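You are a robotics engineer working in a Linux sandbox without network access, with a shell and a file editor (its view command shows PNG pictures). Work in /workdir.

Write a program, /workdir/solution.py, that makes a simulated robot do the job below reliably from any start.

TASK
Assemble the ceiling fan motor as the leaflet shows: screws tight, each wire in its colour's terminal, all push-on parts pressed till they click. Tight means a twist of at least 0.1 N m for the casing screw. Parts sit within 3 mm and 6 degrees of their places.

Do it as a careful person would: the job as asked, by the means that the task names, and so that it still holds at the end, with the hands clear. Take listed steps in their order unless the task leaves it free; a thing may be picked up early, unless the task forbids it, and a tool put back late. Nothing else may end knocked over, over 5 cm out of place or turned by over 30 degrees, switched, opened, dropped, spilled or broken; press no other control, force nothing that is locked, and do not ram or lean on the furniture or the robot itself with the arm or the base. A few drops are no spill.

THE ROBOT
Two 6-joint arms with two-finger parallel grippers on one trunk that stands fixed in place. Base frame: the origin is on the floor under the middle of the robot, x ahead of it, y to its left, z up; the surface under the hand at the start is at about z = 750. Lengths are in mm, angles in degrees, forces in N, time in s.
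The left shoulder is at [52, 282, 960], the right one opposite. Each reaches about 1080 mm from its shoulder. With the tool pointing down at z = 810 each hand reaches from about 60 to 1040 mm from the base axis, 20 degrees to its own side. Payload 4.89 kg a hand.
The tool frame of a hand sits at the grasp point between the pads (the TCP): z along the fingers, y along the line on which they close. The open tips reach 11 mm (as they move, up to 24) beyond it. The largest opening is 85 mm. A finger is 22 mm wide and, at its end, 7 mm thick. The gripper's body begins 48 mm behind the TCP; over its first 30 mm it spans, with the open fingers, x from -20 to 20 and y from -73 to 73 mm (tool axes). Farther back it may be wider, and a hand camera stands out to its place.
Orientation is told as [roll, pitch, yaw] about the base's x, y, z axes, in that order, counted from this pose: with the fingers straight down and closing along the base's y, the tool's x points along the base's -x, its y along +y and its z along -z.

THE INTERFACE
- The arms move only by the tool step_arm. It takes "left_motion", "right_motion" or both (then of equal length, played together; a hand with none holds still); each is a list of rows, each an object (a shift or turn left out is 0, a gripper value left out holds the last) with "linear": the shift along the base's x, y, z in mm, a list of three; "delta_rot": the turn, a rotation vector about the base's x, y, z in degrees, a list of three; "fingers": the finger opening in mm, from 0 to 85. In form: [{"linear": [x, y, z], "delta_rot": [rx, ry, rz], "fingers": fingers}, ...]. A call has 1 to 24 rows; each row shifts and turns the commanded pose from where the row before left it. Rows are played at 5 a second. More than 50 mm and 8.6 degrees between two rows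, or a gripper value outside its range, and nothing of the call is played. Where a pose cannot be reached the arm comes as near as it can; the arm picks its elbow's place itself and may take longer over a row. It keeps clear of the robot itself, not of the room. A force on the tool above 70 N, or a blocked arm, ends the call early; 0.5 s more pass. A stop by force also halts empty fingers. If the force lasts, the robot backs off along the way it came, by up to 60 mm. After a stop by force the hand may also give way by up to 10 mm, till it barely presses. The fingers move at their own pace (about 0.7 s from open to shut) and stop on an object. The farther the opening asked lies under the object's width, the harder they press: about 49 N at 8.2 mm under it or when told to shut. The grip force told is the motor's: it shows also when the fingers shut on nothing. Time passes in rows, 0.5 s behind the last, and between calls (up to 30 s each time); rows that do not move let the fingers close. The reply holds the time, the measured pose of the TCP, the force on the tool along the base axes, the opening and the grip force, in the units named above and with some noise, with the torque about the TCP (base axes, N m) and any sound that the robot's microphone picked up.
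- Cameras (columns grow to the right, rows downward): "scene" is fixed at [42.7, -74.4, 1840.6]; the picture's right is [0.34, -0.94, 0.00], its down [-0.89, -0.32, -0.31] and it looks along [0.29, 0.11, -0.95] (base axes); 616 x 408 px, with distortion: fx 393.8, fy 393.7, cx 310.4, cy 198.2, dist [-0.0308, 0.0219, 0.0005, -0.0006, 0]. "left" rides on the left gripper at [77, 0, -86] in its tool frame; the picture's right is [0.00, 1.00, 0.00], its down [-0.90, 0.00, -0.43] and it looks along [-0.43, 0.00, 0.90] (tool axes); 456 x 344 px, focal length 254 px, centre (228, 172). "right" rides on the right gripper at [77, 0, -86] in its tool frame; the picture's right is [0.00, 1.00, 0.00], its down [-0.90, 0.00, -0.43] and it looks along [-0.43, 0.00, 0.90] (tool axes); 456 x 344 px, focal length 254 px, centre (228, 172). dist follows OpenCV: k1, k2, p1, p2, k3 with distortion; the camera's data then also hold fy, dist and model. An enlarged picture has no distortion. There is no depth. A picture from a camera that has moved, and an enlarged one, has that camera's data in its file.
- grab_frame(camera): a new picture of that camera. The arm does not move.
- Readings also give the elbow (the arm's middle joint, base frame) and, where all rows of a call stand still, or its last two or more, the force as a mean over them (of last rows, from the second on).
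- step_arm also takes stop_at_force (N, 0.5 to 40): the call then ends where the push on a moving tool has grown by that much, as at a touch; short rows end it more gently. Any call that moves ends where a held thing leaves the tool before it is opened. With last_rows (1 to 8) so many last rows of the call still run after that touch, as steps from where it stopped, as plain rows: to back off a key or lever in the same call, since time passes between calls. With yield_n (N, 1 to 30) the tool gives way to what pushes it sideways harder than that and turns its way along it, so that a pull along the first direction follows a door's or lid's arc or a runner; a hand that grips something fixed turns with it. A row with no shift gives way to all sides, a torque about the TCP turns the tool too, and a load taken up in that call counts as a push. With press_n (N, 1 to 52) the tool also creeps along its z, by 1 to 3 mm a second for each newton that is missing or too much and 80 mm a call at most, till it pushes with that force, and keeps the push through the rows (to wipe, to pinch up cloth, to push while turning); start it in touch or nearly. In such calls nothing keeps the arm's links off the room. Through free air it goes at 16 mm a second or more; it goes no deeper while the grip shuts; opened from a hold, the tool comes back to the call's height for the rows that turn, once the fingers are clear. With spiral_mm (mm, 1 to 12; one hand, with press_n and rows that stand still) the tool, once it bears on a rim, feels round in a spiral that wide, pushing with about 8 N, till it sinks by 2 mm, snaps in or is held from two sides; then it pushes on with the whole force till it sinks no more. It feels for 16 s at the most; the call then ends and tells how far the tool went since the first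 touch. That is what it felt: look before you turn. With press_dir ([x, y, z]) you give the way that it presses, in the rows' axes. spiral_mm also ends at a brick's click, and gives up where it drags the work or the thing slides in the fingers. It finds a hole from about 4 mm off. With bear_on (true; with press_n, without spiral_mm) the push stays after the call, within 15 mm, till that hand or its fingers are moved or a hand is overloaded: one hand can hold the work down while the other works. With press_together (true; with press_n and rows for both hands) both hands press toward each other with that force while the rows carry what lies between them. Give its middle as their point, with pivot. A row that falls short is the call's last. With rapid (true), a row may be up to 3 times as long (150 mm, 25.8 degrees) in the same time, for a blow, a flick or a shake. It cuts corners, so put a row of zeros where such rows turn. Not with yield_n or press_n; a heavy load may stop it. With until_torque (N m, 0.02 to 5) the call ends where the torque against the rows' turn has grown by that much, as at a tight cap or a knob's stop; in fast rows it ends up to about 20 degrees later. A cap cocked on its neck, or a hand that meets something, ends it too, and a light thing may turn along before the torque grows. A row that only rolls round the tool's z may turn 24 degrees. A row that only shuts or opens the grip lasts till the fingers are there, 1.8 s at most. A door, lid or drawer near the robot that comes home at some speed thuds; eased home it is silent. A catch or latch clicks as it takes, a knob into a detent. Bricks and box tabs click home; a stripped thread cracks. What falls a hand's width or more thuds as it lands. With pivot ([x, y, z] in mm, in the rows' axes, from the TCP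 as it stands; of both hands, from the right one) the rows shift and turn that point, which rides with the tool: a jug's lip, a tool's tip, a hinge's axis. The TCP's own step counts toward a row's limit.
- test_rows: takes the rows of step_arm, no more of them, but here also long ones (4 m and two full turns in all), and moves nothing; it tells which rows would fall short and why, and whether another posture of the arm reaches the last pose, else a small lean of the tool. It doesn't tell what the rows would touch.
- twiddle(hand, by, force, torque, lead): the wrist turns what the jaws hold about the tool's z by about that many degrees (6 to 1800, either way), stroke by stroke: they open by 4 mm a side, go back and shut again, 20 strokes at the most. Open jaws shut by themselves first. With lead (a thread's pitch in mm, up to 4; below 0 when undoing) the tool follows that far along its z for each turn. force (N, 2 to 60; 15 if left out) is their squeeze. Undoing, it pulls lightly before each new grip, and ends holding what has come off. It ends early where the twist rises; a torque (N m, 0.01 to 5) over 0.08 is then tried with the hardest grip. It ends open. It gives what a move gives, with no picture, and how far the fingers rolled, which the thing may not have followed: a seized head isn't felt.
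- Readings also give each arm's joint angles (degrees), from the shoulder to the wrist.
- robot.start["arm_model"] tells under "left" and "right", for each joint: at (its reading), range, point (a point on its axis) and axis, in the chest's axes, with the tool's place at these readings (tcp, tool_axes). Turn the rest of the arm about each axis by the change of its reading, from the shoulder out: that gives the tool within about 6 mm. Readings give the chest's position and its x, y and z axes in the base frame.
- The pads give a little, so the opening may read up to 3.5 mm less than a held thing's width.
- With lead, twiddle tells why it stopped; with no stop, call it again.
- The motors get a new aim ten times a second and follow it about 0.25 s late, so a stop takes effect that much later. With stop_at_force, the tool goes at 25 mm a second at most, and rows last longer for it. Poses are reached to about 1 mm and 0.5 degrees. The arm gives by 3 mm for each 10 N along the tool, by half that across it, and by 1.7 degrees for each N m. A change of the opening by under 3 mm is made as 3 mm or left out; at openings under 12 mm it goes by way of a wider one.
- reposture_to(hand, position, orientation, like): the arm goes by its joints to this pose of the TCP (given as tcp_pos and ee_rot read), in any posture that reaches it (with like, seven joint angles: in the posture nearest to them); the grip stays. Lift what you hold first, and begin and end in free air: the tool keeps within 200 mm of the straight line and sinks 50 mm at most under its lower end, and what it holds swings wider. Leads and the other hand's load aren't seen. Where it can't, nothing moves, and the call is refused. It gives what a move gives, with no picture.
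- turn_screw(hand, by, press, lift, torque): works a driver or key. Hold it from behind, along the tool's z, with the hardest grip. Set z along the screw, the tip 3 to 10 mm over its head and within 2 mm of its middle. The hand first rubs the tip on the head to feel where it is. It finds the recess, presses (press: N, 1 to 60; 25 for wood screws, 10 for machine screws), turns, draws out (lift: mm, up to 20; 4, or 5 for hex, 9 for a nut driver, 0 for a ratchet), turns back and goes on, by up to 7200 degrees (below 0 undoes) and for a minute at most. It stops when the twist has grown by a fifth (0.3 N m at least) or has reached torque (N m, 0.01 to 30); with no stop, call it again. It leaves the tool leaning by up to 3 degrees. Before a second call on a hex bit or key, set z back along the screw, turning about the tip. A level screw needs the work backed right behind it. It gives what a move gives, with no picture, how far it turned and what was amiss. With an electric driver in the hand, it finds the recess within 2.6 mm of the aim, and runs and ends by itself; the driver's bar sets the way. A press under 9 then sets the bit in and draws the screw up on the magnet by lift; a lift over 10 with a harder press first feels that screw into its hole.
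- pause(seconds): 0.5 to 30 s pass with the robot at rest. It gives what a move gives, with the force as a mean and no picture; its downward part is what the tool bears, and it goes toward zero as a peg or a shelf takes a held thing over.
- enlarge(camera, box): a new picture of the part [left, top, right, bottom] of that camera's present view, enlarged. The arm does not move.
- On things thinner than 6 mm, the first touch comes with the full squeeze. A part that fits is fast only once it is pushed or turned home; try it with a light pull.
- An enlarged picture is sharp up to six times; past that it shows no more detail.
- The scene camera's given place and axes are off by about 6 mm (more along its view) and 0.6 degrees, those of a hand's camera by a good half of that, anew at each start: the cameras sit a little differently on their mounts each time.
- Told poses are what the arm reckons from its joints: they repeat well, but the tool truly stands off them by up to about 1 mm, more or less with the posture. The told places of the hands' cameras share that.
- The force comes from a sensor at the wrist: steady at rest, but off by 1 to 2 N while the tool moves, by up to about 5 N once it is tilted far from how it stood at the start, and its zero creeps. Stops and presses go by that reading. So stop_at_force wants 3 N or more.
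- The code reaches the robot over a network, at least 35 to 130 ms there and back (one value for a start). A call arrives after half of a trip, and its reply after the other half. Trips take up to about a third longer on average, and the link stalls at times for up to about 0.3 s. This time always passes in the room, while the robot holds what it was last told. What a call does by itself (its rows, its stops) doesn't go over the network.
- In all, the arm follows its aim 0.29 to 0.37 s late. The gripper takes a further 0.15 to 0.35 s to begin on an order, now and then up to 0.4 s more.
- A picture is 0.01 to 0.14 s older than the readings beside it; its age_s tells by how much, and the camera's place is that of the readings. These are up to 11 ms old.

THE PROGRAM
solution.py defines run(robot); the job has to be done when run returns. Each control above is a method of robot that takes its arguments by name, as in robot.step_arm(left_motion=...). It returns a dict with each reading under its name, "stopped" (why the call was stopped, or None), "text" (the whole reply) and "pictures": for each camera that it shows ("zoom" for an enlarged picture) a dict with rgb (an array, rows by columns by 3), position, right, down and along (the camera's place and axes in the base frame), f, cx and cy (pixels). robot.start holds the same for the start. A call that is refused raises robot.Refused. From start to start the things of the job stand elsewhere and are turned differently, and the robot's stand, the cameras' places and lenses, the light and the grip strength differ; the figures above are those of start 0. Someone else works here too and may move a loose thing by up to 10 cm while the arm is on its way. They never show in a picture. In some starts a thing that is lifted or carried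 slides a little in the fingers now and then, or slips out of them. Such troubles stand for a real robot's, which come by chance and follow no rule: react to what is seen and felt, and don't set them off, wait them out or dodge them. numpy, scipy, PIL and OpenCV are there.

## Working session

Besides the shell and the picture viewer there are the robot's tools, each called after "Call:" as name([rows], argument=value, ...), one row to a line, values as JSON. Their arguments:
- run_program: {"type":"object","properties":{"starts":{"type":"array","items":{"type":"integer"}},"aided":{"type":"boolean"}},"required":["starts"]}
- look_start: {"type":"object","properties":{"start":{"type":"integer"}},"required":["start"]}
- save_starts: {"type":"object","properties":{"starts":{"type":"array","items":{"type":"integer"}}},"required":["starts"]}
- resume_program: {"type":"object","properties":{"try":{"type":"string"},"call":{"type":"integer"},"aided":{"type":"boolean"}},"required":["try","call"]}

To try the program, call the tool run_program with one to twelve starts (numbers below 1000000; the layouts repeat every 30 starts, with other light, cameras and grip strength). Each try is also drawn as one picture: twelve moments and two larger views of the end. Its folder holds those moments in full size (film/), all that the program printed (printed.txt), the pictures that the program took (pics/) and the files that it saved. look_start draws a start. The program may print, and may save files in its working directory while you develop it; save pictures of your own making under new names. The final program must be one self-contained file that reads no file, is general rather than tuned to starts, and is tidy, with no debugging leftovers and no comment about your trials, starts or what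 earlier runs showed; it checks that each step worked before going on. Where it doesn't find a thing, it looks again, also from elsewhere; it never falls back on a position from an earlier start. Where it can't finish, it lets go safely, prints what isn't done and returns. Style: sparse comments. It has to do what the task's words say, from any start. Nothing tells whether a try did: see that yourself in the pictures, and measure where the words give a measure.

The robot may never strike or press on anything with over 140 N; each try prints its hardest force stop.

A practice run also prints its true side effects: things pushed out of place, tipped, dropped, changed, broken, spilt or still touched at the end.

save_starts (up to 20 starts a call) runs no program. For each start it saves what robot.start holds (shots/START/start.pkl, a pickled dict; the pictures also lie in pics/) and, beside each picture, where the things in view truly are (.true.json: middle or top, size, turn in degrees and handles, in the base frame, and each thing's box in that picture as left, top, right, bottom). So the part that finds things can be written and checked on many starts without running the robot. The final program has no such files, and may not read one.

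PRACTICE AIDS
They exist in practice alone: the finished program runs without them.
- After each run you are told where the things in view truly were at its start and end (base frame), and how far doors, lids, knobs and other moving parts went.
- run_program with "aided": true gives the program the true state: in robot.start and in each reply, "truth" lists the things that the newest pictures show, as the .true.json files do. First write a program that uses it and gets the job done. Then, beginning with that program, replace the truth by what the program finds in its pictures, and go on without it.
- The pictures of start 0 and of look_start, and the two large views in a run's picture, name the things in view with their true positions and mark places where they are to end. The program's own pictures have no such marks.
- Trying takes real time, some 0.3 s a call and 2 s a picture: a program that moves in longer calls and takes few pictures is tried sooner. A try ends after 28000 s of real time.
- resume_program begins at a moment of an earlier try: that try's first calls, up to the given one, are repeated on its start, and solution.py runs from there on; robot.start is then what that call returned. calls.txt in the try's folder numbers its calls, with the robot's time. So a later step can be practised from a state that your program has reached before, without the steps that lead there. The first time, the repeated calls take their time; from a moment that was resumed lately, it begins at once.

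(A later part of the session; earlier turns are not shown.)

```bash
cd /workdir && cat dev/bench.py dev/arm.py
```

```text
# The job board in its own axes (origin under the casing's middle): its edges and what stands up from it.
BOARD_LOW, BOARD_HIGH = vec(-205, -440), vec(165, 440)
SEAT_HEIGHT = 11.0
WALL_Y = 612.0
NEST = [
    (vec(0, 0, 31), 96),
    *[(106 * heading(angle) + step * heading(angle + 90) + 14 * UP, 9) for angle in (60, 180, 300) for step in (-11, 0, 11)],
]
FIXTURES = NEST + [
    (vec(-110, -205, 14), 25),
    *[(vec(-160, y, 9), 8) for y in (5, 45, 85)],
    *[(vec(-150, y, 14), 8) for y in (150, 275, 345)],
    *[(vec(x, -330, 14), 8) for x in (10, -35, -80)],
]
# The leaflet leans back behind the board; these bound the places that it may take.
LEAFLET_FOOT, LEAFLET_SLOPE, LEAFLET_SIDE, LEAFLET_TOP = 185.0, 0.36, 265.0, 255.0
DRAWINGS = [(vec(x, y, 0), 45) for x in (218, 265) for y in range(-200, 201, 20)]


@dataclass(eq=False)
class Thing:
    part: Part
    pose: Pose
    likely: float = 1.0  # how much its place looked like it from afar

    @property
    def middle(self):
        return self.pose.point(0, 0, (self.part.top - self.part.foot) / 2)

    def skin(self):
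        part = self.part
        rings = [rim(radius, z, int(radius / 3) + 4) for radius in np.arange(part.radius, 0, -25)
                 for z in np.linspace(-part.foot, part.top, int((part.top + part.foot) / 25) + 2)]
        return self.pose.edges(np.vstack(rings))[:, :3]


def dotted(*corners):
    """Points at most 5 mm apart along the line through the corners."""
    corners = np.array(corners, float)
    return np.vstack([np.linspace(a, b, int(np.linalg.norm(b - a) / 5) + 2) for a, b in zip(corners, corners[1:])])


def gripper_skin(opening):
    """Points on the outside of a gripper, its camera and its wrist, in tool axes."""
    tip, gap = tip_reach(opening), opening / 2
    finger = dotted((11, gap, tip), (11, gap + 7, tip), (11, gap + 9, tip - 18), (11, gap + 15, tip - 37),
                    (20, gap + 28, tip - 52), (20, 73, -48), (20, 0, -48))
    camera = dotted((-40, 25, -70), (100, 25, -68), (100, 25, -110))
    half = np.vstack([*[finger * [x, 1, 1] for x in np.linspace(-1, 1, 7)], *[camera * [1, y, 1] for y in (0, 0.3, 0.7, 1)],
                      dotted((-42, 25, -110), (-48, 35, -290))])
    return np.vstack([half, half * [1, -1, 1]])


def behind_fingers(points, opening):
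    """Which points (tool axes) the fingers hide from the hand's camera."""
    hidden = np.zeros(len(points), bool)
    for face in (-11, 11):
        share = (CAMERA_AT[0] - face) / np.maximum(CAMERA_AT[0] - points[:, :1], CAMERA_AT[0] - face)
        _, y, z = (CAMERA_AT + share * (points - CAMERA_AT)).T
        back, out = tip_reach(opening) - z, np.abs(y) - opening / 2
        hidden |= (points[:, 0] < 11) & (back > -1) & (out > -0.7) & (out < 9 + back)
    return hidden


def gripped_pose(thing, view, opening, doubt=1.0):
    """A held thing's pose in the tool, where it may have slid or swung between the pads; and the fit's quality."""
    part = thing.part
    pads = Pose((tip_reach(opening) - min(part.depth, 24) / 2) * UP)
    inner = pads.inverse() @ thing.pose

    def shape(eye):
        edges = inner.edges(part.shape(inner.local(eye)))
        points = edges[:, :3] + pads.at
        return edges[~behind_fingers(points, opening) & view.inside(view.project(points))]

    spread = vec(1.0, 0.8, 1.5, 1.5 if part.depth < 10 or part is ROTOR else 0.5, 2.0, 1.5 if part.period else 0.2)
    fits = [fit_pose(shape, pads, [view], 0.5 * doubt * spread, part.reaches(1.2, 0.8, 0.5), start)
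            for start in likely_changes(shape, pads, view, doubt * spread, 0.3 + part.extent / 150)]
    pose, share = max([(pads, 0.0)] + [fit for fit in fits if abs(fit[0].at[1]) < 3.2], key=lambda fit: fit[1])
    return pose @ inner, share


def placed(points, pose):
    return points @ pose.axes.T + pose.at


class Bench:
    """What is known to stand on the table."""

    def __init__(self, casing):
        self.board = Pose(casing.at - SEAT_HEIGHT * UP, turn_z(wrap(casing.yaw, 120)))
        self.things = []
        self.littered = []  # where something was laid down and may still lie

    def cylinders(self, but=None, fixtures=FIXTURES, likely=0.0):
        loose = [thing for thing in self.things if thing is not but and thing.likely >= likely]
        return ([(self.board.point(*top), radius) for top, radius in fixtures]
                + [piece for thing in loose for piece in outline(thing.part, thing.pose)])

    def gaps(self, points, but):
        tops, radii = map(np.array, zip(*self.cylinders(but)))
        return np.linalg.norm(points[:, None, :2] - tops[:, :2], axis=2) - radii, tops[:, 2]

    def off_board(self, points):
        local = placed(np.atleast_2d(points), self.board.inverse())[:, :2]
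        return np.maximum(BOARD_LOW - local, local - BOARD_HIGH).max(1)

    def ground(self, points):
        return self.board.at[2] - TABLE_DROP * (self.off_board(points).min() > 0)

    def supports(self, thing):
        """Whether the thing is about as high as one that lies on the table or the board, and off the leaflet."""
        x, y, z = self.board.local(thing.middle)
        return -TABLE_DROP - 5 < z < thing.part.extent + 12 and (x < LEAFLET_FOOT or abs(y) > LEAFLET_SIDE)

    def slopes(self, thing):
        """The rotations by which the thing may be tipped over the board's edges near it."""
        local, reach = self.board.local(thing.middle), thing.part.radius + 10
        steepest = np.degrees(np.arctan2(1.5 * TABLE_DROP, thing.part.radius))
        outward = [side * self.board.axes[:, i] for side, edge in ((-1, BOARD_LOW), (1, BOARD_HIGH)) for i in (0, 1)
                   if abs(local[i] - edge[i]) < reach]
        return [turn(angle * np.cross(UP, way)) for way in outward for angle in steepest * np.linspace(0.25, 1.25, 5)]

    def room(self, points, but=None):
        """How far the points are from all else that stands about."""
        gaps, tops = self.gaps(points, but)
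        x, y, z = placed(points, self.board.inverse()).T
        edge = self.off_board(points)[z < 0].min(initial=99) * (z.min() > -TABLE_DROP)
        leaflet = np.maximum(LEAFLET_FOOT + LEAFLET_SLOPE * z - x, np.abs(y) - LEAFLET_SIDE)[z > 60].min(initial=99)
        return min(np.maximum(gaps, points[:, 2:] - tops).min(), edge, leaflet)

    def rise(self, points, margin, unseen):
        """How far the points must rise to pass over everything, and over unseen things that tall."""
        gaps, tops = self.gaps(points, None)
        x, y, _ = placed(points, self.board.inverse()).T
        leaflet = np.clip((x + 10 - LEAFLET_FOOT) / LEAFLET_SLOPE, 0, LEAFLET_TOP) * (np.abs(y) < LEAFLET_SIDE + 18)
        floor = np.maximum(np.where(gaps < 18, tops, 0).max(1) + margin, self.board.at[2] + np.maximum(leaflet + margin, unseen))
        return max(0.0, (floor - points[:, 2]).max())

    def free_spot(self, side, need=60.0):
        """A bare place on the board, in easy reach of the arm on that side."""
        spots = [self.board.point(x, y, 0) for x in range(-100, 101, 20) for y in range(-300, 221, 20)]
        spots = [spot for spot in spots if flat(spot - ARM_BASE * [1, side, 1]) < 780]
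        room = self.gaps(np.array(spots), None)[0].min(1)
        for place in self.littered:
            room = np.minimum(room, np.linalg.norm(spots - place, axis=1) - 15)
        wish = self.board.point(50, 210 * side, 0)
        return max(zip(spots, room), key=lambda entry: min(entry[1], need) - 0.03 * flat(entry[0] - wish))[0]

    def clears_wall(self, arm, hand):
        """The left forearm stands out beside its wrist, toward the wall."""
        wrist = hand.point(0, 0, -242)
        slew = np.radians(bearing(wrist - arm.base)) + np.arcsin(min(1.0, 127 / flat(wrist - arm.base)))
        forearm = -100 * np.sin(slew) + 195 * np.cos(slew) + 45 * abs(np.sin(slew))
        return self.board.local(wrist)[1] + max(forearm * (arm.sign > 0), 105) < WALL_Y - 10


AWKWARD = 100.0  # from this cost on, a grasp is taken only if neither arm has a better one
NUDGE = 30.0
LEANS = (-30, -45)  # close before its own shoulder, an arm reaches the table only with the tool leaning
FORWARD, BACKWARD = 28, -55  # a thing taken with the one lean and laid down with the other is tipped onto its side


@dataclass
class Grasp:
    hand: Pose
    width: float
    opening: float
    cost: float = 0.0
    final: bool = True  # whether the thing can be fitted or handed on from this grasp
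    grounded: bool = False  # whether the finger tips go down to what the thing lies on
    lean: float = 0.0


def top_grip(thing, axes):
    part = thing.part
    return Pose(thing.pose.point(0, 0, part.top - part.depth + tip_reach(part.width)) - part.aside * axes[:, 0], axes)


def upright_grasps(thing):
    part, pose = thing.part, thing.pose
    if part is HOLDER:
        yaws = wrap(pose.yaw + vec(-90, 90))
    else:
        yaws = np.arange(-165, 166, 15)
    lean = turn_onto(UP, pose.axis) if pose.tilt > 3 else np.eye(3)
    for yaw in yaws:
        for side in (-1, 1) if part is ROTOR else (0,):
            hand = top_grip(thing, lean @ tool(yaw)).shifted(side * 68.6 * lean @ heading(yaw + 90))
            swing = 200 * abs(lean[:, 2] @ heading(yaw))  # a leaning thing swings unless the pads close along its lean
            for play in (14, 8):
                yield Grasp(hand, part.width, part.width + play, 14 - play + swing)


def low_grasps(thing, bench, point, forward, width, cost, lean=0):
    """Grasps with the fingers' lowest edge beside the point, just under it or on the ground."""
    perch = thing.skin()[:, 2].min()
    for back, play in ((0, 12), (0, 6), (180, 12), (180, 6))[:2 if lean else 4]:
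        axes, opening = tool(forward + back, lean), max(width + play, 12.5)
        edge = axes @ vec(11 * np.sign(lean), 0, tip_reach(width))
        skin = placed(gripper_skin(opening), Pose(point - edge, axes))
        ground = perch if perch > bench.board.at[2] + 12 else bench.ground(skin[skin[:, 2] < skin[:, 2].min() + 1])
        lowest = max(ground + 0.8, point[2] - 7)
        shallow = max(0, lowest + 1.5 - max(point[2], thing.middle[2]))
        if shallow < 3.5:
            yield Grasp(Pose(vec(*point[:2], lowest) - edge, axes), width, opening,
                        cost + 12 - play + 15 * max(shallow, shallow ** 2) + back * (thing.part is DRIVER),
                        final=not cost, grounded=lowest < ground + 1, lean=lean)


def waist_grasps(thing, bench):
    """Across a lying thing and clear of its top end."""
    along, width = thing.part.waist
    return low_grasps(thing, bench, thing.pose.point(0, 0, along), bearing(thing.pose.axis), width, 0)


def tipping_grasps(thing):
    """For a thing that stands on its top end."""
    width = thing.part.waist[1]
    for yaw in range(-90, 91, 15):
        axes = tool(yaw, FORWARD)
        yield Grasp(Pose(thing.middle - axes @ vec(-3, 0, tip_reach(width)), axes), width, width + 12, final=False, lean=FORWARD)


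def rough_grasps(thing, bench):
    """Any grasp that gets the thing into the open, with its thickest place between the pads."""
    along = bearing(thing.pose.axis)
    thickest = thing.pose.point(0, 0, 7.5) if thing.part is SCREW else thing.middle
    for lean in (FORWARD, *LEANS) if thing.pose.tilt < 20 else (0, FORWARD, *LEANS):
        for yaw in [*wrap(along + np.arange(0, 180, 15), 180), bench.board.yaw, bench.board.yaw + 90]:
            ahead, across = heading(yaw), heading(yaw + 90)
            width, skew = np.ptp(thing.skin() @ across), abs(thing.pose.axis @ across)
            cost = AWKWARD + 10 * skew + 28 * skew ** 2 * abs(thing.pose.axis @ ahead)
            fits = width < min(72, 2 * thing.part.radius + 25) and not (lean and abs(yaw) > 45)
            for shift in np.linspace(-1, 1, 13) * max(12, 0.6 * thing.part.extent) if fits else ():
                point = thickest + shift * ahead + (thing.middle - thickest) @ across * across
                lopsided = shift ** 2 + (skew * (point - thing.middle) @ ahead) ** 2
                yield from low_grasps(thing, bench, point, yaw, width, cost + lopsided / 4, lean)


def nudges(thing, bench):
    """The shut fingers set beside the thing to push it into the open: the last resort where it offers no grip."""
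    pieces = outline(thing.part, thing.pose)
    for angle in range(0, 360, 15):
        way = heading(angle)
        top, radius = min(pieces, key=lambda piece: piece[0] @ way - piece[1])
        tip = top - min(1.3 * radius, 9) * UP - (radius + 12) * way
        ends = np.array([at + NUDGE * way - min(size, 9) * UP for at, size in pieces])
        cost = 5 * AWKWARD - 2 * min(bench.room(ends, thing) - 30, 0) + 10 * max(0, bench.off_board(ends).min() - 10)
        yield Grasp(Pose(tip + tip_reach(0) * UP, tool(wrap(angle + 90, 180))), 0, 0, cost, final=False)


def kinship(a, b):
    """1 if two grasps put the fingers in about the same places, less if they are only of one kind and close by."""
    apart = np.linalg.norm(a.hand.at - b.hand.at)
    aligned = np.abs((a.hand.axes * b.hand.axes).sum(0)).min() > np.cos(np.radians(10))
    return 1.0 if apart < 6 and aligned else 0.4 * (apart < 25 and a.final and b.final)


def grasps(thing, bench, failed):
    """The grasps that may leave room for the gripper, the best first."""
    part, tilt = thing.part, thing.pose.tilt
    options = [*(upright_grasps(thing) if tilt < (20 if part is SCREW else 45) else ()),
               *(waist_grasps(thing, bench) if 65 < tilt < 120 and part.waist else ()),
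               *(tipping_grasps(thing) if tilt > 150 and part.waist else ()),
               *(rough_grasps(thing, bench) if part is not DRIVER else ()),
               *(nudges(thing, bench) if not part.weight else ())]
    roomy = []
    for grasp in options:
        room, yaw = bench.room(placed(gripper_skin(grasp.opening), grasp.hand), thing), swing_and_yaw(grasp.hand.axes)[1]
        if room > -6 and abs(yaw) <= 171:
            risks = (room < 3) + 2 * (room < 0.8) + sum(kinship(grasp, other) for other in failed)
            grasp.cost += 3 * max(0, 9 - room) + abs(yaw) / 30 + 1.3 * AWKWARD * risks
            roomy.append(grasp)
    return sorted(roomy, key=lambda grasp: grasp.cost)


ARM_BASE = vec(60, 420, 0)
CAMERA_AT = vec(77, 0, -86)
CAMERA_LEAN = 25.55
CAMERA_AXES = np.array([[0, 1, 0], turn_y(-CAMERA_LEAN) @ [-1, 0, 0], turn_y(-CAMERA_LEAN) @ [0, 0, 1]]).T


class Trouble(Exception):
    """A step did not work out and may be tried again."""


class Miss(Trouble):
    """A trouble that leaves the held thing well in the hand."""


class Stuck(Exception):
    """The job cannot go on."""


def tool(yaw=0.0, lean=0.0):
    """Tool axes; with lean > 0 the fingers point forward (along yaw) and the camera's side is low."""
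    return turn_z(yaw) @ turn_y(-lean) @ DOWNWARD


def swing_and_yaw(axes):
    swing = turn_onto(-UP, axes[:, 2])
    return rotvec(swing), bearing(-(swing.T @ axes)[:, 0])


def between(a, b, t):
    """A tool pose on the way from a to b; the wrist unwinds rather than taking the short way round."""
    (swing0, yaw0), (swing1, yaw1) = swing_and_yaw(a.axes), swing_and_yaw(b.axes)
    return Pose(a.at + t * (b.at - a.at), turn(swing0 + t * (swing1 - swing0)) @ tool(yaw0 + t * (yaw1 - yaw0)))


def stages(a, b, pace):
    """Tool poses after a up to b, at most pace (mm) and one row's turn apart."""
    marks = [between(a, b, t).axes for t in np.linspace(0, 1, 5)]
    angle = 4 * max(np.linalg.norm(rotvec(q @ p.T)) for p, q in zip(marks, marks[1:]))
    count = int(np.ceil(max(np.linalg.norm(b.at - a.at) / pace, angle / 8.0) - 1e-3))
    return [between(a, b, (i + 1) / count) for i in range(count)]


def rows_through(poses, fingers=None):
    rows = [{} if a is b else {"linear": (b.at - a.at).tolist(), "delta_rot": rotvec(b.axes @ a.axes.T).tolist()}
            for a, b in zip(poses, poses[1:])]
    if fingers is not None:
        rows[0]["fingers"] = float(fingers)
    return rows


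def tip_reach(opening):
    """How far the finger tips reach beyond the TCP."""
    return float(np.interp(opening, [0, 10, 22, 32, 42, 60, 72, 85], [24.1, 24.4, 24.1, 23.4, 22.4, 19.1, 15.8, 11]))


class Link:
    """The robot and its latest reply."""

    def __init__(self, robot):
        self.robot, self.reply = robot, robot.start
        self.clicks = 0

    def call(self, name, **arguments):
        self.reply = getattr(self.robot, name)(**arguments)
        self.clicks += bool(re.search("heard:.*(snap|click)", self.reply["text"]))
        return self.reply


class Arm:
    def __init__(self, link, side):
        self.link, self.side = link, side
        self.sign = 1 if side == "left" else -1
        self.base = ARM_BASE * [1, self.sign, 1]
        self.mount, self.offset = np.zeros(6), np.zeros(3)
        self.load, self.held_width = None, 0.0

    def reading(self, name):
        return self.link.reply[f"{self.side}_{name}"]

    @property
    def pose(self):
        turned = Rotation.from_euler("xyz", self.reading("ee_rot"), degrees=True).as_matrix()
        return Pose(self.reading("tcp_pos") + self.offset, turned @ DOWNWARD)

    @property
    def yaw(self):
        return swing_and_yaw(self.pose.axes)[1]

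    @property
    def opening(self):
        return float(self.reading("opening"))

    @property
    def wrist(self):
        return float(self.reading("joint angles")[-1])

    @property
    def twist(self):
        return float(self.reading("ft_torque")[2])

    @property
    def bearing_down(self):
        return float(self.reading("force")[2])

    @property
    def gripping(self):
        return self.reading("gripper_force") > 2 and self.opening > max(1.0, 0.4 * self.held_width)

    @property
    def carried(self):
        return self.pose @ self.load.pose

    @property
    def holds_by_top(self):
        return self.load.pose.axis[2] < -0.7

    def cramped_at(self, point):
        """Whether the point lies close before the other arm's shoulder."""
        return point[0] < 330 and point[1] * self.sign < -100

    def play(self, rows, **options):
        return self.link.call("step_arm", **{f"{self.side}_motion": rows}, **options)

    def move(self, *goals, pace=45.0, fingers=None, rest=0, **options):
        """Moves through the goals; tells whether no call was stopped."""
        poses = [self.pose]
        for goal in goals:
            poses += stages(poses[-1], goal, pace)
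        rows = rows_through(poses + poses[-1:] * max(rest, len(poses) == 1), fingers)
        return not any(self.play(rows[i:i + 24], **options)["stopped"] for i in range(0, len(rows), 24))

    def shift(self, by, **options):
        return self.move(self.pose.shifted(by), **options)

    def settle(self, goal):
        for _ in range(2):
            if np.linalg.norm(self.pose.at - goal.at) > 0.45 or np.linalg.norm(rotvec(goal.axes @ self.pose.axes.T)) > 0.3:
                self.move(goal, pace=15, rest=1)

    def reaches(self, goals, fingers=None):
        poses = [self.pose]
        for goal in goals:
            poses += [between(poses[-1], goal, 0.5), goal]
        return "short" not in self.link.robot.test_rows(**{f"{self.side}_motion": rows_through(poses, fingers)})["text"]

    def roll(self, degrees, about=(0, 0, 0), pace=23.0, **options):
        """Turns the tool round its own z, through the point about (tool axes), counter-clockwise seen from above."""
        count = max(1, int(np.ceil(abs(degrees) / pace)))
        rows = [{"delta_rot": (-degrees / count * self.pose.axis).tolist()} for _ in range(count)]
        if np.any(about):
            options["pivot"] = (self.pose.axes @ vec(*about[:2], 0)).tolist()
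        return self.play(rows + [{}] * 2, **options)

    def grip(self, opening):
        self.play([{"fingers": float(opening)}])

    def touch(self, goal, force=5.0, pace=2.0):
        """Moves toward the goal until something is felt; tells whether it was."""
        return not self.move(goal, pace=pace, stop_at_force=force)

    def ease_off(self, gap):
        """Draws the tool back from a touch by about that much; so short a move may need a second go."""
        start = self.pose
        for extra in (0, 0.3, 0.6):
            left = gap + (self.pose.at - start.at) @ start.axis
            if left > 0.55:
                self.shift(-(left + extra) * start.axis)

    def press(self, force, rows=4, **options):
        return self.play([{}] * rows, press_n=force, **options)

    def picture(self):
        return View(self.link.robot.grab_frame(camera=self.side)["pictures"][self.side], self.mount, self.offset)

    def enlarged(self, middle, half_height):
        half = vec(456 / 344, 1) * np.clip(half_height, 24, 171)
        middle = np.clip(middle, half, vec(456, 344) - half)
        box = [float(v) for v in (*(middle - half), *(middle + half))]
        return View(self.link.robot.enlarge(camera=self.side, box=box)["pictures"]["zoom"], self.mount, self.offset)

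    def close_up(self, point, height):
        """An enlarged picture that covers height (mm) around the point."""
        local = turn(self.mount[3:]).T @ (CAMERA_AXES.T @ (self.pose.local(point) - CAMERA_AT) - self.mount[:3])
        distance = np.linalg.norm(local)
        return self.enlarged(vec(228, 172) + 253.5 * local[:2] / local[2], 127 * height * distance ** 0.5 / local[2] ** 1.5)


def viewpoint(point, distance, yaw=0.0, lean=0.0, slant=CAMERA_LEAN):
    """The tool pose that shows the point from that distance, slant degrees off the tool's axis."""
    axes = tool(yaw, lean)
    return Pose(point - axes @ (CAMERA_AT + distance * turn_y(-slant) @ UP), axes)
```

```bash
cd /workdir && cat dev/parts.py dev/setup.py dev/main.py
```

```text
@dataclass(eq=False)
class Part:
    """A thing's looks and measures in its own axes: z up as it is fitted, from -foot to top."""

    name: str
    shape: Callable
    radius: float
    top: float = 0.0
    foot: float = 0.0
    colour: str = None
    flesh: np.ndarray = None  # points that show the colour
    texture: Callable = None  # a shape of edges whose direction alone is sure
    period: float = 0.0  # the turn after which it looks the same; 0 if it is round
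    rests: tuple = ()  # the ways it may lie: tilt, and height of its origin
    width: float = 0.0  # between the pads
    depth: float = 0.0  # of the finger tips below its top
    aside: float = 0.0  # of its axis from the pads' middle, along the tool's x
    waist: tuple = ()  # where along it the pads go when it lies, and its width there
    squeeze: float = 99.0  # how far under its width the fingers are sent
    sure: float = 0.56  # the likeness from which on it counts as found
    weight: float = 0.0

    @property
    def extent(self):
        return max(self.radius, self.top, self.foot)

    @property
    def grain(self):
        return 0.3 + self.extent / 110

    def reaches(self, *sizes):
        return np.array(sizes) * (0.6 + self.extent / 70)

    def turns(self, tilt, grain):
        lever = self.radius if self.period else max(self.top, self.foot, self.radius) * np.sin(np.radians(tilt))
        period = self.period if self.period and not tilt else 360
        return np.linspace(0, period, max(1, int(np.radians(period) * lever / (2.6 * grain))), endpoint=False)


TABLE_DROP, TABLE_FRONT = 12.0, -235.0
BOLT_CIRCLE = 87.0
CUP_AT = vec(0, 34, 0)
TERMINAL_AT = {"red": vec(-16, -30, 0), "blue": vec(0, -30, 0), "black": vec(16, -30, 0)}
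SLOTS = thrice(rim(3.7, 0, 12, (0, 180), (BOLT_CIRCLE, 2.5)), rim(3.7, 0, 12, (180, 360), (BOLT_CIRCLE, -2.5)))
SHAFT = turned((6.35, 97.8), (7.95, 95.8), (7.95, 3.3), (12.25, 3.3), (12.25, 0), step=2)


def thread(eye):
    return np.vstack([rim(2.85, z, 3, (bearing(eye) - 45, bearing(eye) + 45)) for z in range(-9, 4)])


def cap_mouth(eye):
    below = -17 - eye[2]
    return np.vstack([rim(9.6, -17, 60 * (below > 0)), rim(8.2, -15.6, 60 * (below > flat(eye)))])


def round_shaft(part):
    """The part without the edges that the shaft hides."""
    def shape(eye):
        edges, toward = part.shape(eye), heading(bearing(eye))
        return edges[(edges[:, :3] @ toward > 0) | (np.abs(edges[:, :3] @ np.cross(UP, toward)) > 9)]

    return replace(part, shape=shape)


SHAFT_TOP = Part("shaft", turned((6.35, 0), (7.95, -2), (7.95, -14), step=0.7), 8, foot=14)
SCREW_HOLE = Part("screw hole", rims((2.65, 0)), 2.7)
SCREW_HEAD = Part("screw head", turned((4.45, 0), (5.5, -1.5), (5.5, -4.2), step=0.4), 5.5, foot=4.2)
BIT = Part("bit", turned((3, 15.5), (3, 4), (0.7, 0), step=0.5), 3, top=15.5, colour="black", flesh=line([0, 0, 3], [0, 0, 13]))
SEAT = Part("bearing seat", rims((19.0, 0), (17.1, 0)), 19)
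CASING_RIM = Part(
    "casing rim", joined(rims((95.65, 19)), thrice(rim(7, 19, 20, at=(BOLT_CIRCLE, 0)), rim(2.65, 19, 12, at=(BOLT_CIRCLE, 0)))),
    96, top=19, foot=11, period=120)
LOWER_CASING = replace(CASING_RIM, name="lower casing", shape=joined(CASING_RIM.shape, SEAT.shape, rims((75.2, 3), (64.6, -1))))
RED_BEARING = Part("red bearing", rims((15.55, 0), (13.47, 0), (8.68, 0), (6.6, 0), (5.9, -0.75)), 16, foot=10,
                   colour="red", flesh=rim(11, 0, 12), width=32, depth=5)
BLUE_BEARING = Part("blue bearing", rims((17.05, 0), (15, 0), (11.07, 0), (9, 0), (8.3, -0.8)), 17.5, foot=11,
                    colour="blue", flesh=rim(13, 0, 12), width=35, depth=5)
ROTOR = Part("rotor", rims((72.15, 0), (64.6, 0), (74.35, -4), (62.4, -3.5)), 74.4, foot=20.5,
             colour="grey", flesh=rim(68.5, 0, 24), width=12.4, depth=16, sure=0.68, weight=5.4)
STATOR = Part("stator", joined(rims((61.1, 0), (55.9, 1), (44.2, 1), (6.35, 97.8)), SHAFT), 61, top=97.8, foot=23.2,
              colour="copper", flesh=rim(50, 1, 40), rests=((10.5, 21),), width=16, depth=45, sure=0.44, weight=11.7)
SPACER = Part("spacer", joined(turned((11.4, 8.5), (11.4, -8.5)), lambda eye: rim(9.03, np.sign(eye[2]) * 8.5)), 11.4,
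              top=8.5, foot=8.5, colour="brass", flesh=rim(10.2, 7, 12), rests=((90, 11.4),), width=22.8, depth=5,
              waist=(-10.5, 22.8))
UPPER_CASING = Part(
    "upper casing", joined(rims((101.25, 0), (56.9, 25.9), (21.82, 38.5), (18.13, 39.15), (9.04, 32.3)), SLOTS),
    101.3, top=39.2, foot=4.3, colour="black", flesh=rim(45, 28, 24), period=120, width=43.5, depth=8, weight=4.3)
SCREW = Part("screw", turned((4.45, 9.6), (5.5, 8.2), (5.5, 5.4), (2.9, 5.4), (2.9, -9.2), (2.2, -10.4), step=0.6),
             5.5, top=9.6, foot=10.4, colour="grey", flesh=line([0, 0, -8], [0, 0, 9], 8), texture=thread,
             rests=((80, 0), (55, 4), (30, 4), (180, 6)), width=11, depth=4.8, aside=-4, waist=(-10.5, 5.7), sure=0.58)
COLLAR = Part("stop collar", rims((13, -0.6), (8.95, 0), (8.27, -1.2)), 13, foot=10,
              colour="grey", flesh=rim(11, 0, 12), width=25.5, depth=8)
HOLDER = Part(
    "terminal holder", fixed(rim(11.8, 0, 40), rim(8.07, 0, 30), *[rim(r, -0.2, 50, at=CUP_AT) for r in (16.6, 15.1)],
                             *[rim(r, -0.45, int(4 * r), at=at) for at in TERMINAL_AT.values() for r in (6.7, 3.23)],
                             frame((-24, -37), (24, -23), -1.15)),
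    51, foot=18, colour="blue", flesh=rim(4.5, 0, 8, at=TERMINAL_AT["blue"]), period=360, width=23.5, depth=13)
CAPACITOR = Part("capacitor", turned((13.55, 23), (13.55, -21.1), (11.45, -23), step=1.5), 13.6, top=23, foot=23,
                 colour="grey", flesh=line([0, 0, -20], [0, 0, 20], 8), rests=((90, 13.5),), width=27, depth=17,
                 waist=(-9, 27), sure=0.5)
WIRES = {
    colour: Part(f"{colour} wire", turned((1.4, 38.7), (1.4, 0), (2.83, 0), (3.6, -0.6), (3.6, -18), step=0.8), 3.6,
                 top=38.7, foot=28, colour=colour, flesh=np.vstack([rim(2.3, z, 4) for z in (-11, -6, -1)]), rests=((90, 3.6),),
                 width=7.3, depth=49, waist=(-24, 7.3))
    for colour in TERMINAL_AT}
CAP = Part("rubber cap", joined(turned((10, 0), (11.95, -2.2), (12, -17)), cap_mouth), 12, foot=17, colour="black",
           flesh=rim(10, -3, 12), rests=((90, 12), (180, 0)), width=24, depth=7, waist=(-21, 24), squeeze=3.5)
DRIVER = Part(
    "screwdriver", turned((6, 102), (12.2, 98.5), (15.6, 92), (15.8, 89), (15.8, 44), (14, 34), (12.2, 24.5), (12.6, 10),
                          (12.1, 3), (7, 0), (3, 0), (3, -86.5), (3, -98), (0.7, -102), step=2, bands=(89, 24.5, -86.5)),
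    16, top=102, foot=102, colour="red", flesh=line([0, 0, 4], [0, 0, 20], 6), rests=((85.5, 11),), width=31.5,
    depth=48, waist=(16, 24.8), sure=0.44)

# The most distinctive first: each one found rules out its place for the rest.
PARTS = [BLUE_BEARING, RED_BEARING, HOLDER, UPPER_CASING, STATOR, DRIVER, ROTOR, COLLAR, CAPACITOR, CAP, SPACER,
         *WIRES.values(), SCREW]


def postures(part):
    return ((0, part.foot), *part.rests)


def outline(part, pose):
    """Upright cylinders that hold the part: top middle and radius."""
    if part is STATOR:
        return [(pose.point(0, 0, 8), 63), (pose.point(0, 0, 50), 10), (pose.point(0, 0, part.top), 10)]
    if part is UPPER_CASING:
        return [(pose.at, 102), (pose.point(0, 0, 27), 79), (pose.point(0, 0, part.top), 22)]
    if part is HOLDER:
        return [(pose.at, 13), (pose.point(*CUP_AT), 17), *[(pose.point(*at), 10) for at in TERMINAL_AT.values()]]
    if pose.tilt < 20:
        return [(pose.point(0, 0, part.top), part.radius)]
    heights = np.linspace(-part.foot, part.top, int((part.top + part.foot) / max(part.radius, 6)) + 2)
    sizes = np.where((heights < -5) & (part is DRIVER), 5, part.radius)
    inward = np.clip(heights, 0.5 * sizes - part.foot, part.top - 0.5 * sizes)
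    return [(pose.point(0, 0, z) + size * UP, size) for z, size in zip(inward, sizes)]


def open_ground(view, board, cylinders):
    """Where the view shows the table or the board rather than one of the cylinders."""
    def paint(points, value):
        cv2.fillConvexPoly(mask, cv2.convexHull(np.clip(view.project(points), -5e3, 5e3).astype(np.int32)), value)

    mask = np.zeros(view.rgb.shape[:2], np.float32)
    below = board.local(view.eye)
    paint([board.point(np.clip(below[0] + x, TABLE_FRONT + 4, 295), np.clip(below[1] + y, -580, 580), -TABLE_DROP)
           for x in (-300, 300) for y in (-400, 400)], 1.0)
    for top, radius in cylinders:
        if flat(top - view.eye) < 500:
            paint(np.vstack([rim(radius + 2, z, 16, at=top)[:, :3] for z in (board.at[2], top[2])]), 0.0)
    return mask


def spot(part, views, board, cylinders):
    """Places in far views that look like the part, the likeliest first."""
    grain = max(0.9, part.extent / 30)
    knots = []
    for view in views:
        scale = view.f / (view.eye[2] - board.at[2])
        window = (int(2 * min(part.extent, 3 * part.radius) * scale) + 1,) * 2
        ground = open_ground(view, board, cylinders)
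        a, b = [wave * ground for wave in edge_field(view.blurred(0.5 * grain * scale))]
        roundness = cv2.blur(np.hypot(a, b), window) - np.hypot(cv2.blur(a, window), cv2.blur(b, window))
        interest = roundness * np.minimum(cv2.blur(view.mask(part.colour) * ground, window), 0.15) * ground
        for _ in range(12):
            _, value, _, pixel = cv2.minMaxLoc(interest)
            cv2.circle(interest, pixel, int(0.7 * window[0]), 0.0, -1)
            knots.append((value, view, pixel))
    found = []
    for value, view, pixel in sorted(knots, key=lambda knot: -knot[0])[:36 if part.colour == "grey" else 12]:
        for tilt, height in postures(part) if value > 0 else ():
            guess = Pose(view.on_level(pixel, board.at[2] + height), turn_y(tilt))
            found.append(search(part, guess, view, 0.8 * part.extent + 3, grain, turns=part.turns(tilt, grain)))
    places = []
    for pose, score in sorted(found, key=lambda entry: -entry[1]):
        fresh = all(flat(pose.at - other.at) > 0.7 * part.extent + 8 for other, _ in places)
        if fresh and score > 0.2 and board.local(pose.at)[0] > TABLE_FRONT + 2:
            places.append((pose, score))
    return places


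def crossing(part, guess, views, radius):
    """Where the lines of sight to the part meet, and how well it matched in the worst view."""
    normal, moment, scores = np.zeros((3, 3)), np.zeros(3), []
    for view in views:
        seen, score = search(part, guess, view, radius, part.grain, normal=unit(view.eye - guess.at) if part is BIT else UP)
        sight = unit(seen.at - view.eye)
        across = np.eye(3) - np.outer(sight, sight)
        normal, moment, scores = normal + across, moment + across @ view.eye, scores + [score]
    return np.linalg.solve(normal + 1e-3 * np.eye(3), moment + 1e-3 * guess.at), min(scores)


def by_slots(pose, views):
    """The upper casing's pose, turned about its axis to where its slots show."""
    changes = np.outer(np.arange(-60, 60, 0.25), np.append(np.zeros(3), pose.axis))
    return pose.nudged(changes[sum(rate_changes(SLOTS, pose, view, changes, 0.3)[0] for view in views).argmax()])


def pin_down(part, guess, views, radius=5.0, play=2.0):
    """The part's pose from two views and a guess that is good to radius (mm) and play (degrees); and the fit's quality."""
    spin = play if part.period or guess.tilt > 5 else 0.01
    start = Pose(crossing(part, guess, views, radius)[0], guess.axes)
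    pose, share = fit_pose(part.shape, start, views, (2, 2, 3, play, play, spin), part.reaches(2.0, 1.2, 0.7, 0.5))
    return by_slots(pose, views) if part is UPPER_CASING else pose, share


def weakest_side(part, pose, view):
    """How well the picture's edges run with the part's, in the direction where they do so least."""
    pixels, normals = trace(view, pose.edges(part.shape(pose.local(view.eye))))
    angle = 2 * np.arctan2(normals[:, 1], normals[:, 0])
    cosine, sine = [view.sample(wave, pixels) for wave in edge_field(view.blurred(0.5 * part.grain * view.scale(pose.at)))]
    weights = np.maximum(np.cos(angle - np.radians(np.arange(0, 360, 45))[:, None]), 0)
    weights = weights[weights.mean(1) > 0.1]
    return (weights @ (cosine * np.cos(angle) + sine * np.sin(angle)) / weights.sum(1)).min()


def likeness(part, pose, views, share):
    """A fit's merit: its edges' direction and place, and the colour in the view with the least glare."""
    if part.extent < 1.8 * part.radius:
        direction = np.mean([weakest_side(part, pose, view) for view in views])
    else:
        direction = np.mean([search(replace(part, colour=None), pose, view, 0, part.grain)[1] for view in views])
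    cover = max(view.sample(view.mask(part.colour), view.project(pose.edges(part.flesh)[:, :3])).mean()
                for view in views) if part.colour else 1
    return float((direction + share) / 2 * min(1, 0.2 + 1.6 * cover))


def identify(part, views, near, level, radius, slopes=()):
    """The part's pose in two close views, and how well it matches. It may lie any way on about that level,
    or be tipped by one of the slopes (rotations)."""
    grain = 0.35 + part.extent / 70
    sight = unit(near - views[0].eye)
    level_guesses, tipped_guesses = [], []
    for tilt, height in postures(part):
        plane = Pose(near + sight * (level + height - near[2]) / sight[2])
        sheets = [Sheet(view, part, plane, radius + 6, grain) for view in views]
        for slope in (None, *slopes) if not tilt else (None,):
            for angle in np.arange(0, 120, 1.5) if part.period == 120 else part.turns(tilt, grain):
                axes = turn_z(angle) @ turn_y(tilt)
                pose = Pose(plane.at, axes if slope is None else slope @ axes)
                hits = [sheet.best(pose, radius + 6 * i) for i, sheet in enumerate(sheets)]
                (level_guesses if slope is None else tipped_guesses).append((hits[0][1] + hits[1][1], hits[0][0]))
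    fits = []
    for guesses in (level_guesses, tipped_guesses):
        for _, pose in sorted(guesses, key=lambda guess: -guess[0])[:6]:
            for reach in (12, 2):
                pose, share = pin_down(part, pose, views, reach, 8 if pose.tilt > 5 else 2)
            fits.append((pose, likeness(part, pose, views, share) - 0.03 * (guesses is tipped_guesses)))
    return max(fits, key=lambda fit: fit[1])


def leanings(part):
    """The rotations by which a fallen round part may lean on something."""
    steepest = 125 if part.rests else np.degrees(np.arctan2(45, part.radius))
    ways = 24 + min(part.extent, 40) * 1.6
    return [turn(tilt * heading(way)) for tilt in np.arange(12, steepest, 12)
            for way in np.linspace(0, 360, int(ways * np.sin(np.radians(tilt))) + 3, endpoint=False)]


def identify_fallen(part, views, near, level, radius):
    """Like identify, for a part that may lean on other things or lie on top of them."""
    grain = 0.35 + part.extent / 70
    sight = unit(near - views[0].eye)
    slack = np.ones((2 * int(3.5 / grain) + 1,) * 2, np.uint8)
    attitudes = [turn_z(angle) for angle in part.turns(0, grain)] + ([] if part.period else leanings(part))
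    guesses, fits = [], []
    for height in min(part.foot, part.radius) + np.arange(0, 66, 13):
        plane = Pose(near + sight * (level + height - near[2]) / sight[2])
        first, second = [Sheet(view, part, plane, radius + 6, grain) for view in views]
        for pose in [Pose(plane.at, axes) for axes in attitudes]:
            guesses.append(first.best(pose, radius, cv2.dilate(second.match(pose), slack)))
    for pose, _ in sorted(guesses, key=lambda guess: -guess[1])[:12]:
        pose, share = pin_down(part, home_in(part.shape, pose, views, grain), views, 1, 8)
        fits.append((pose, likeness(part, pose, views, share) - 0.04))
    return max(fits, key=lambda fit: fit[1])


def find_casing(arm):
    """Roughly where the bearing seat of the lower casing is."""
    for x, y in ((470, 50), (470, 250), (470, -150), (620, 50), (340, 50)):
        arm.move(viewpoint(vec(x, y, 773), 430, lean=-15, slant=15), fingers=85, rest=1)
        seat, score = search(LOWER_CASING, Pose([x, y, 773]), arm.picture(), 260, 2.0, depths=(-30, -15, 0, 15, 30))
        if score > 0.35:
            return seat.at
    raise Stuck("the lower casing is not to be seen")


def calibrate(arm, seat):
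    """Finds the camera's true mount from views of the bearing seat; returns the seat as this arm reckons it."""
    sightings = []

    def sight():
        view = arm.close_up(seat, 70)
        found, _ = search(SEAT, Pose(seat), view, 16, 0.35, depths=np.arange(-12, 13, 3.0))
        found, share = fit_pose(SEAT.shape, found, [view], (3, 3, 6, 0.3, 0.3, 0.3), (0.7, 0.5, 0.4))
        if share > 0.6:
            sightings.append((view.told, (found.at - view.eye) @ view.axes))

    def residuals(x):
        out = [x[3:6] / 3.5, x[6:] / 0.35]
        for (eye, axes), seen in sightings:
            miss = turn(x[6:]).T @ (axes.T @ (x[:3] - eye) - x[3:6]) - seen
            along = miss @ unit(seen)
            out += [(miss - along * unit(seen)) / 0.15, [along / 1.5]]
        return np.concatenate(out)

    for height in (65, 80, 50):
        arm.move(Pose(seat + 200 * UP, tool()), Pose(seat + height * UP, tool()), fingers=85, rest=2)
        sight()
        for degrees in (110, -220):
            arm.roll(degrees)
            sight()
        arm.roll(110)
        for goal in (viewpoint(seat, 190, lean=28), viewpoint(seat, 300, slant=2), viewpoint(seat, 190, lean=-28, slant=5),
                     Pose(seat + [20, 80 * arm.sign, 80], tool())):
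            arm.move(goal, rest=2)
            sight()
        if len(sightings) >= 6:
            solved = least_squares(residuals, np.append(seat, np.zeros(6)), loss="soft_l1", f_scale=1.5, x_scale=1.0)
            if np.percentile(np.abs(solved.fun[6:]), 83) < 3:
                arm.mount = solved.x[3:]
                return solved.x[:3]
    raise Stuck(f"the {arm.side} camera's views of the bearing seat disagree")


def run(robot):
    fitter = Fitter(robot)
    steps = fitter.steps()
    for index, (_, step, *arguments) in enumerate(steps):
        try:
            step(*arguments)
        except Stuck as reason:
            print(f"Stopped because {reason}. Not done: {', '.join(name for name, *_ in steps[index:])}.")
            break
    else:
        print("The motor is assembled.")
    fitter.withdraw()
```

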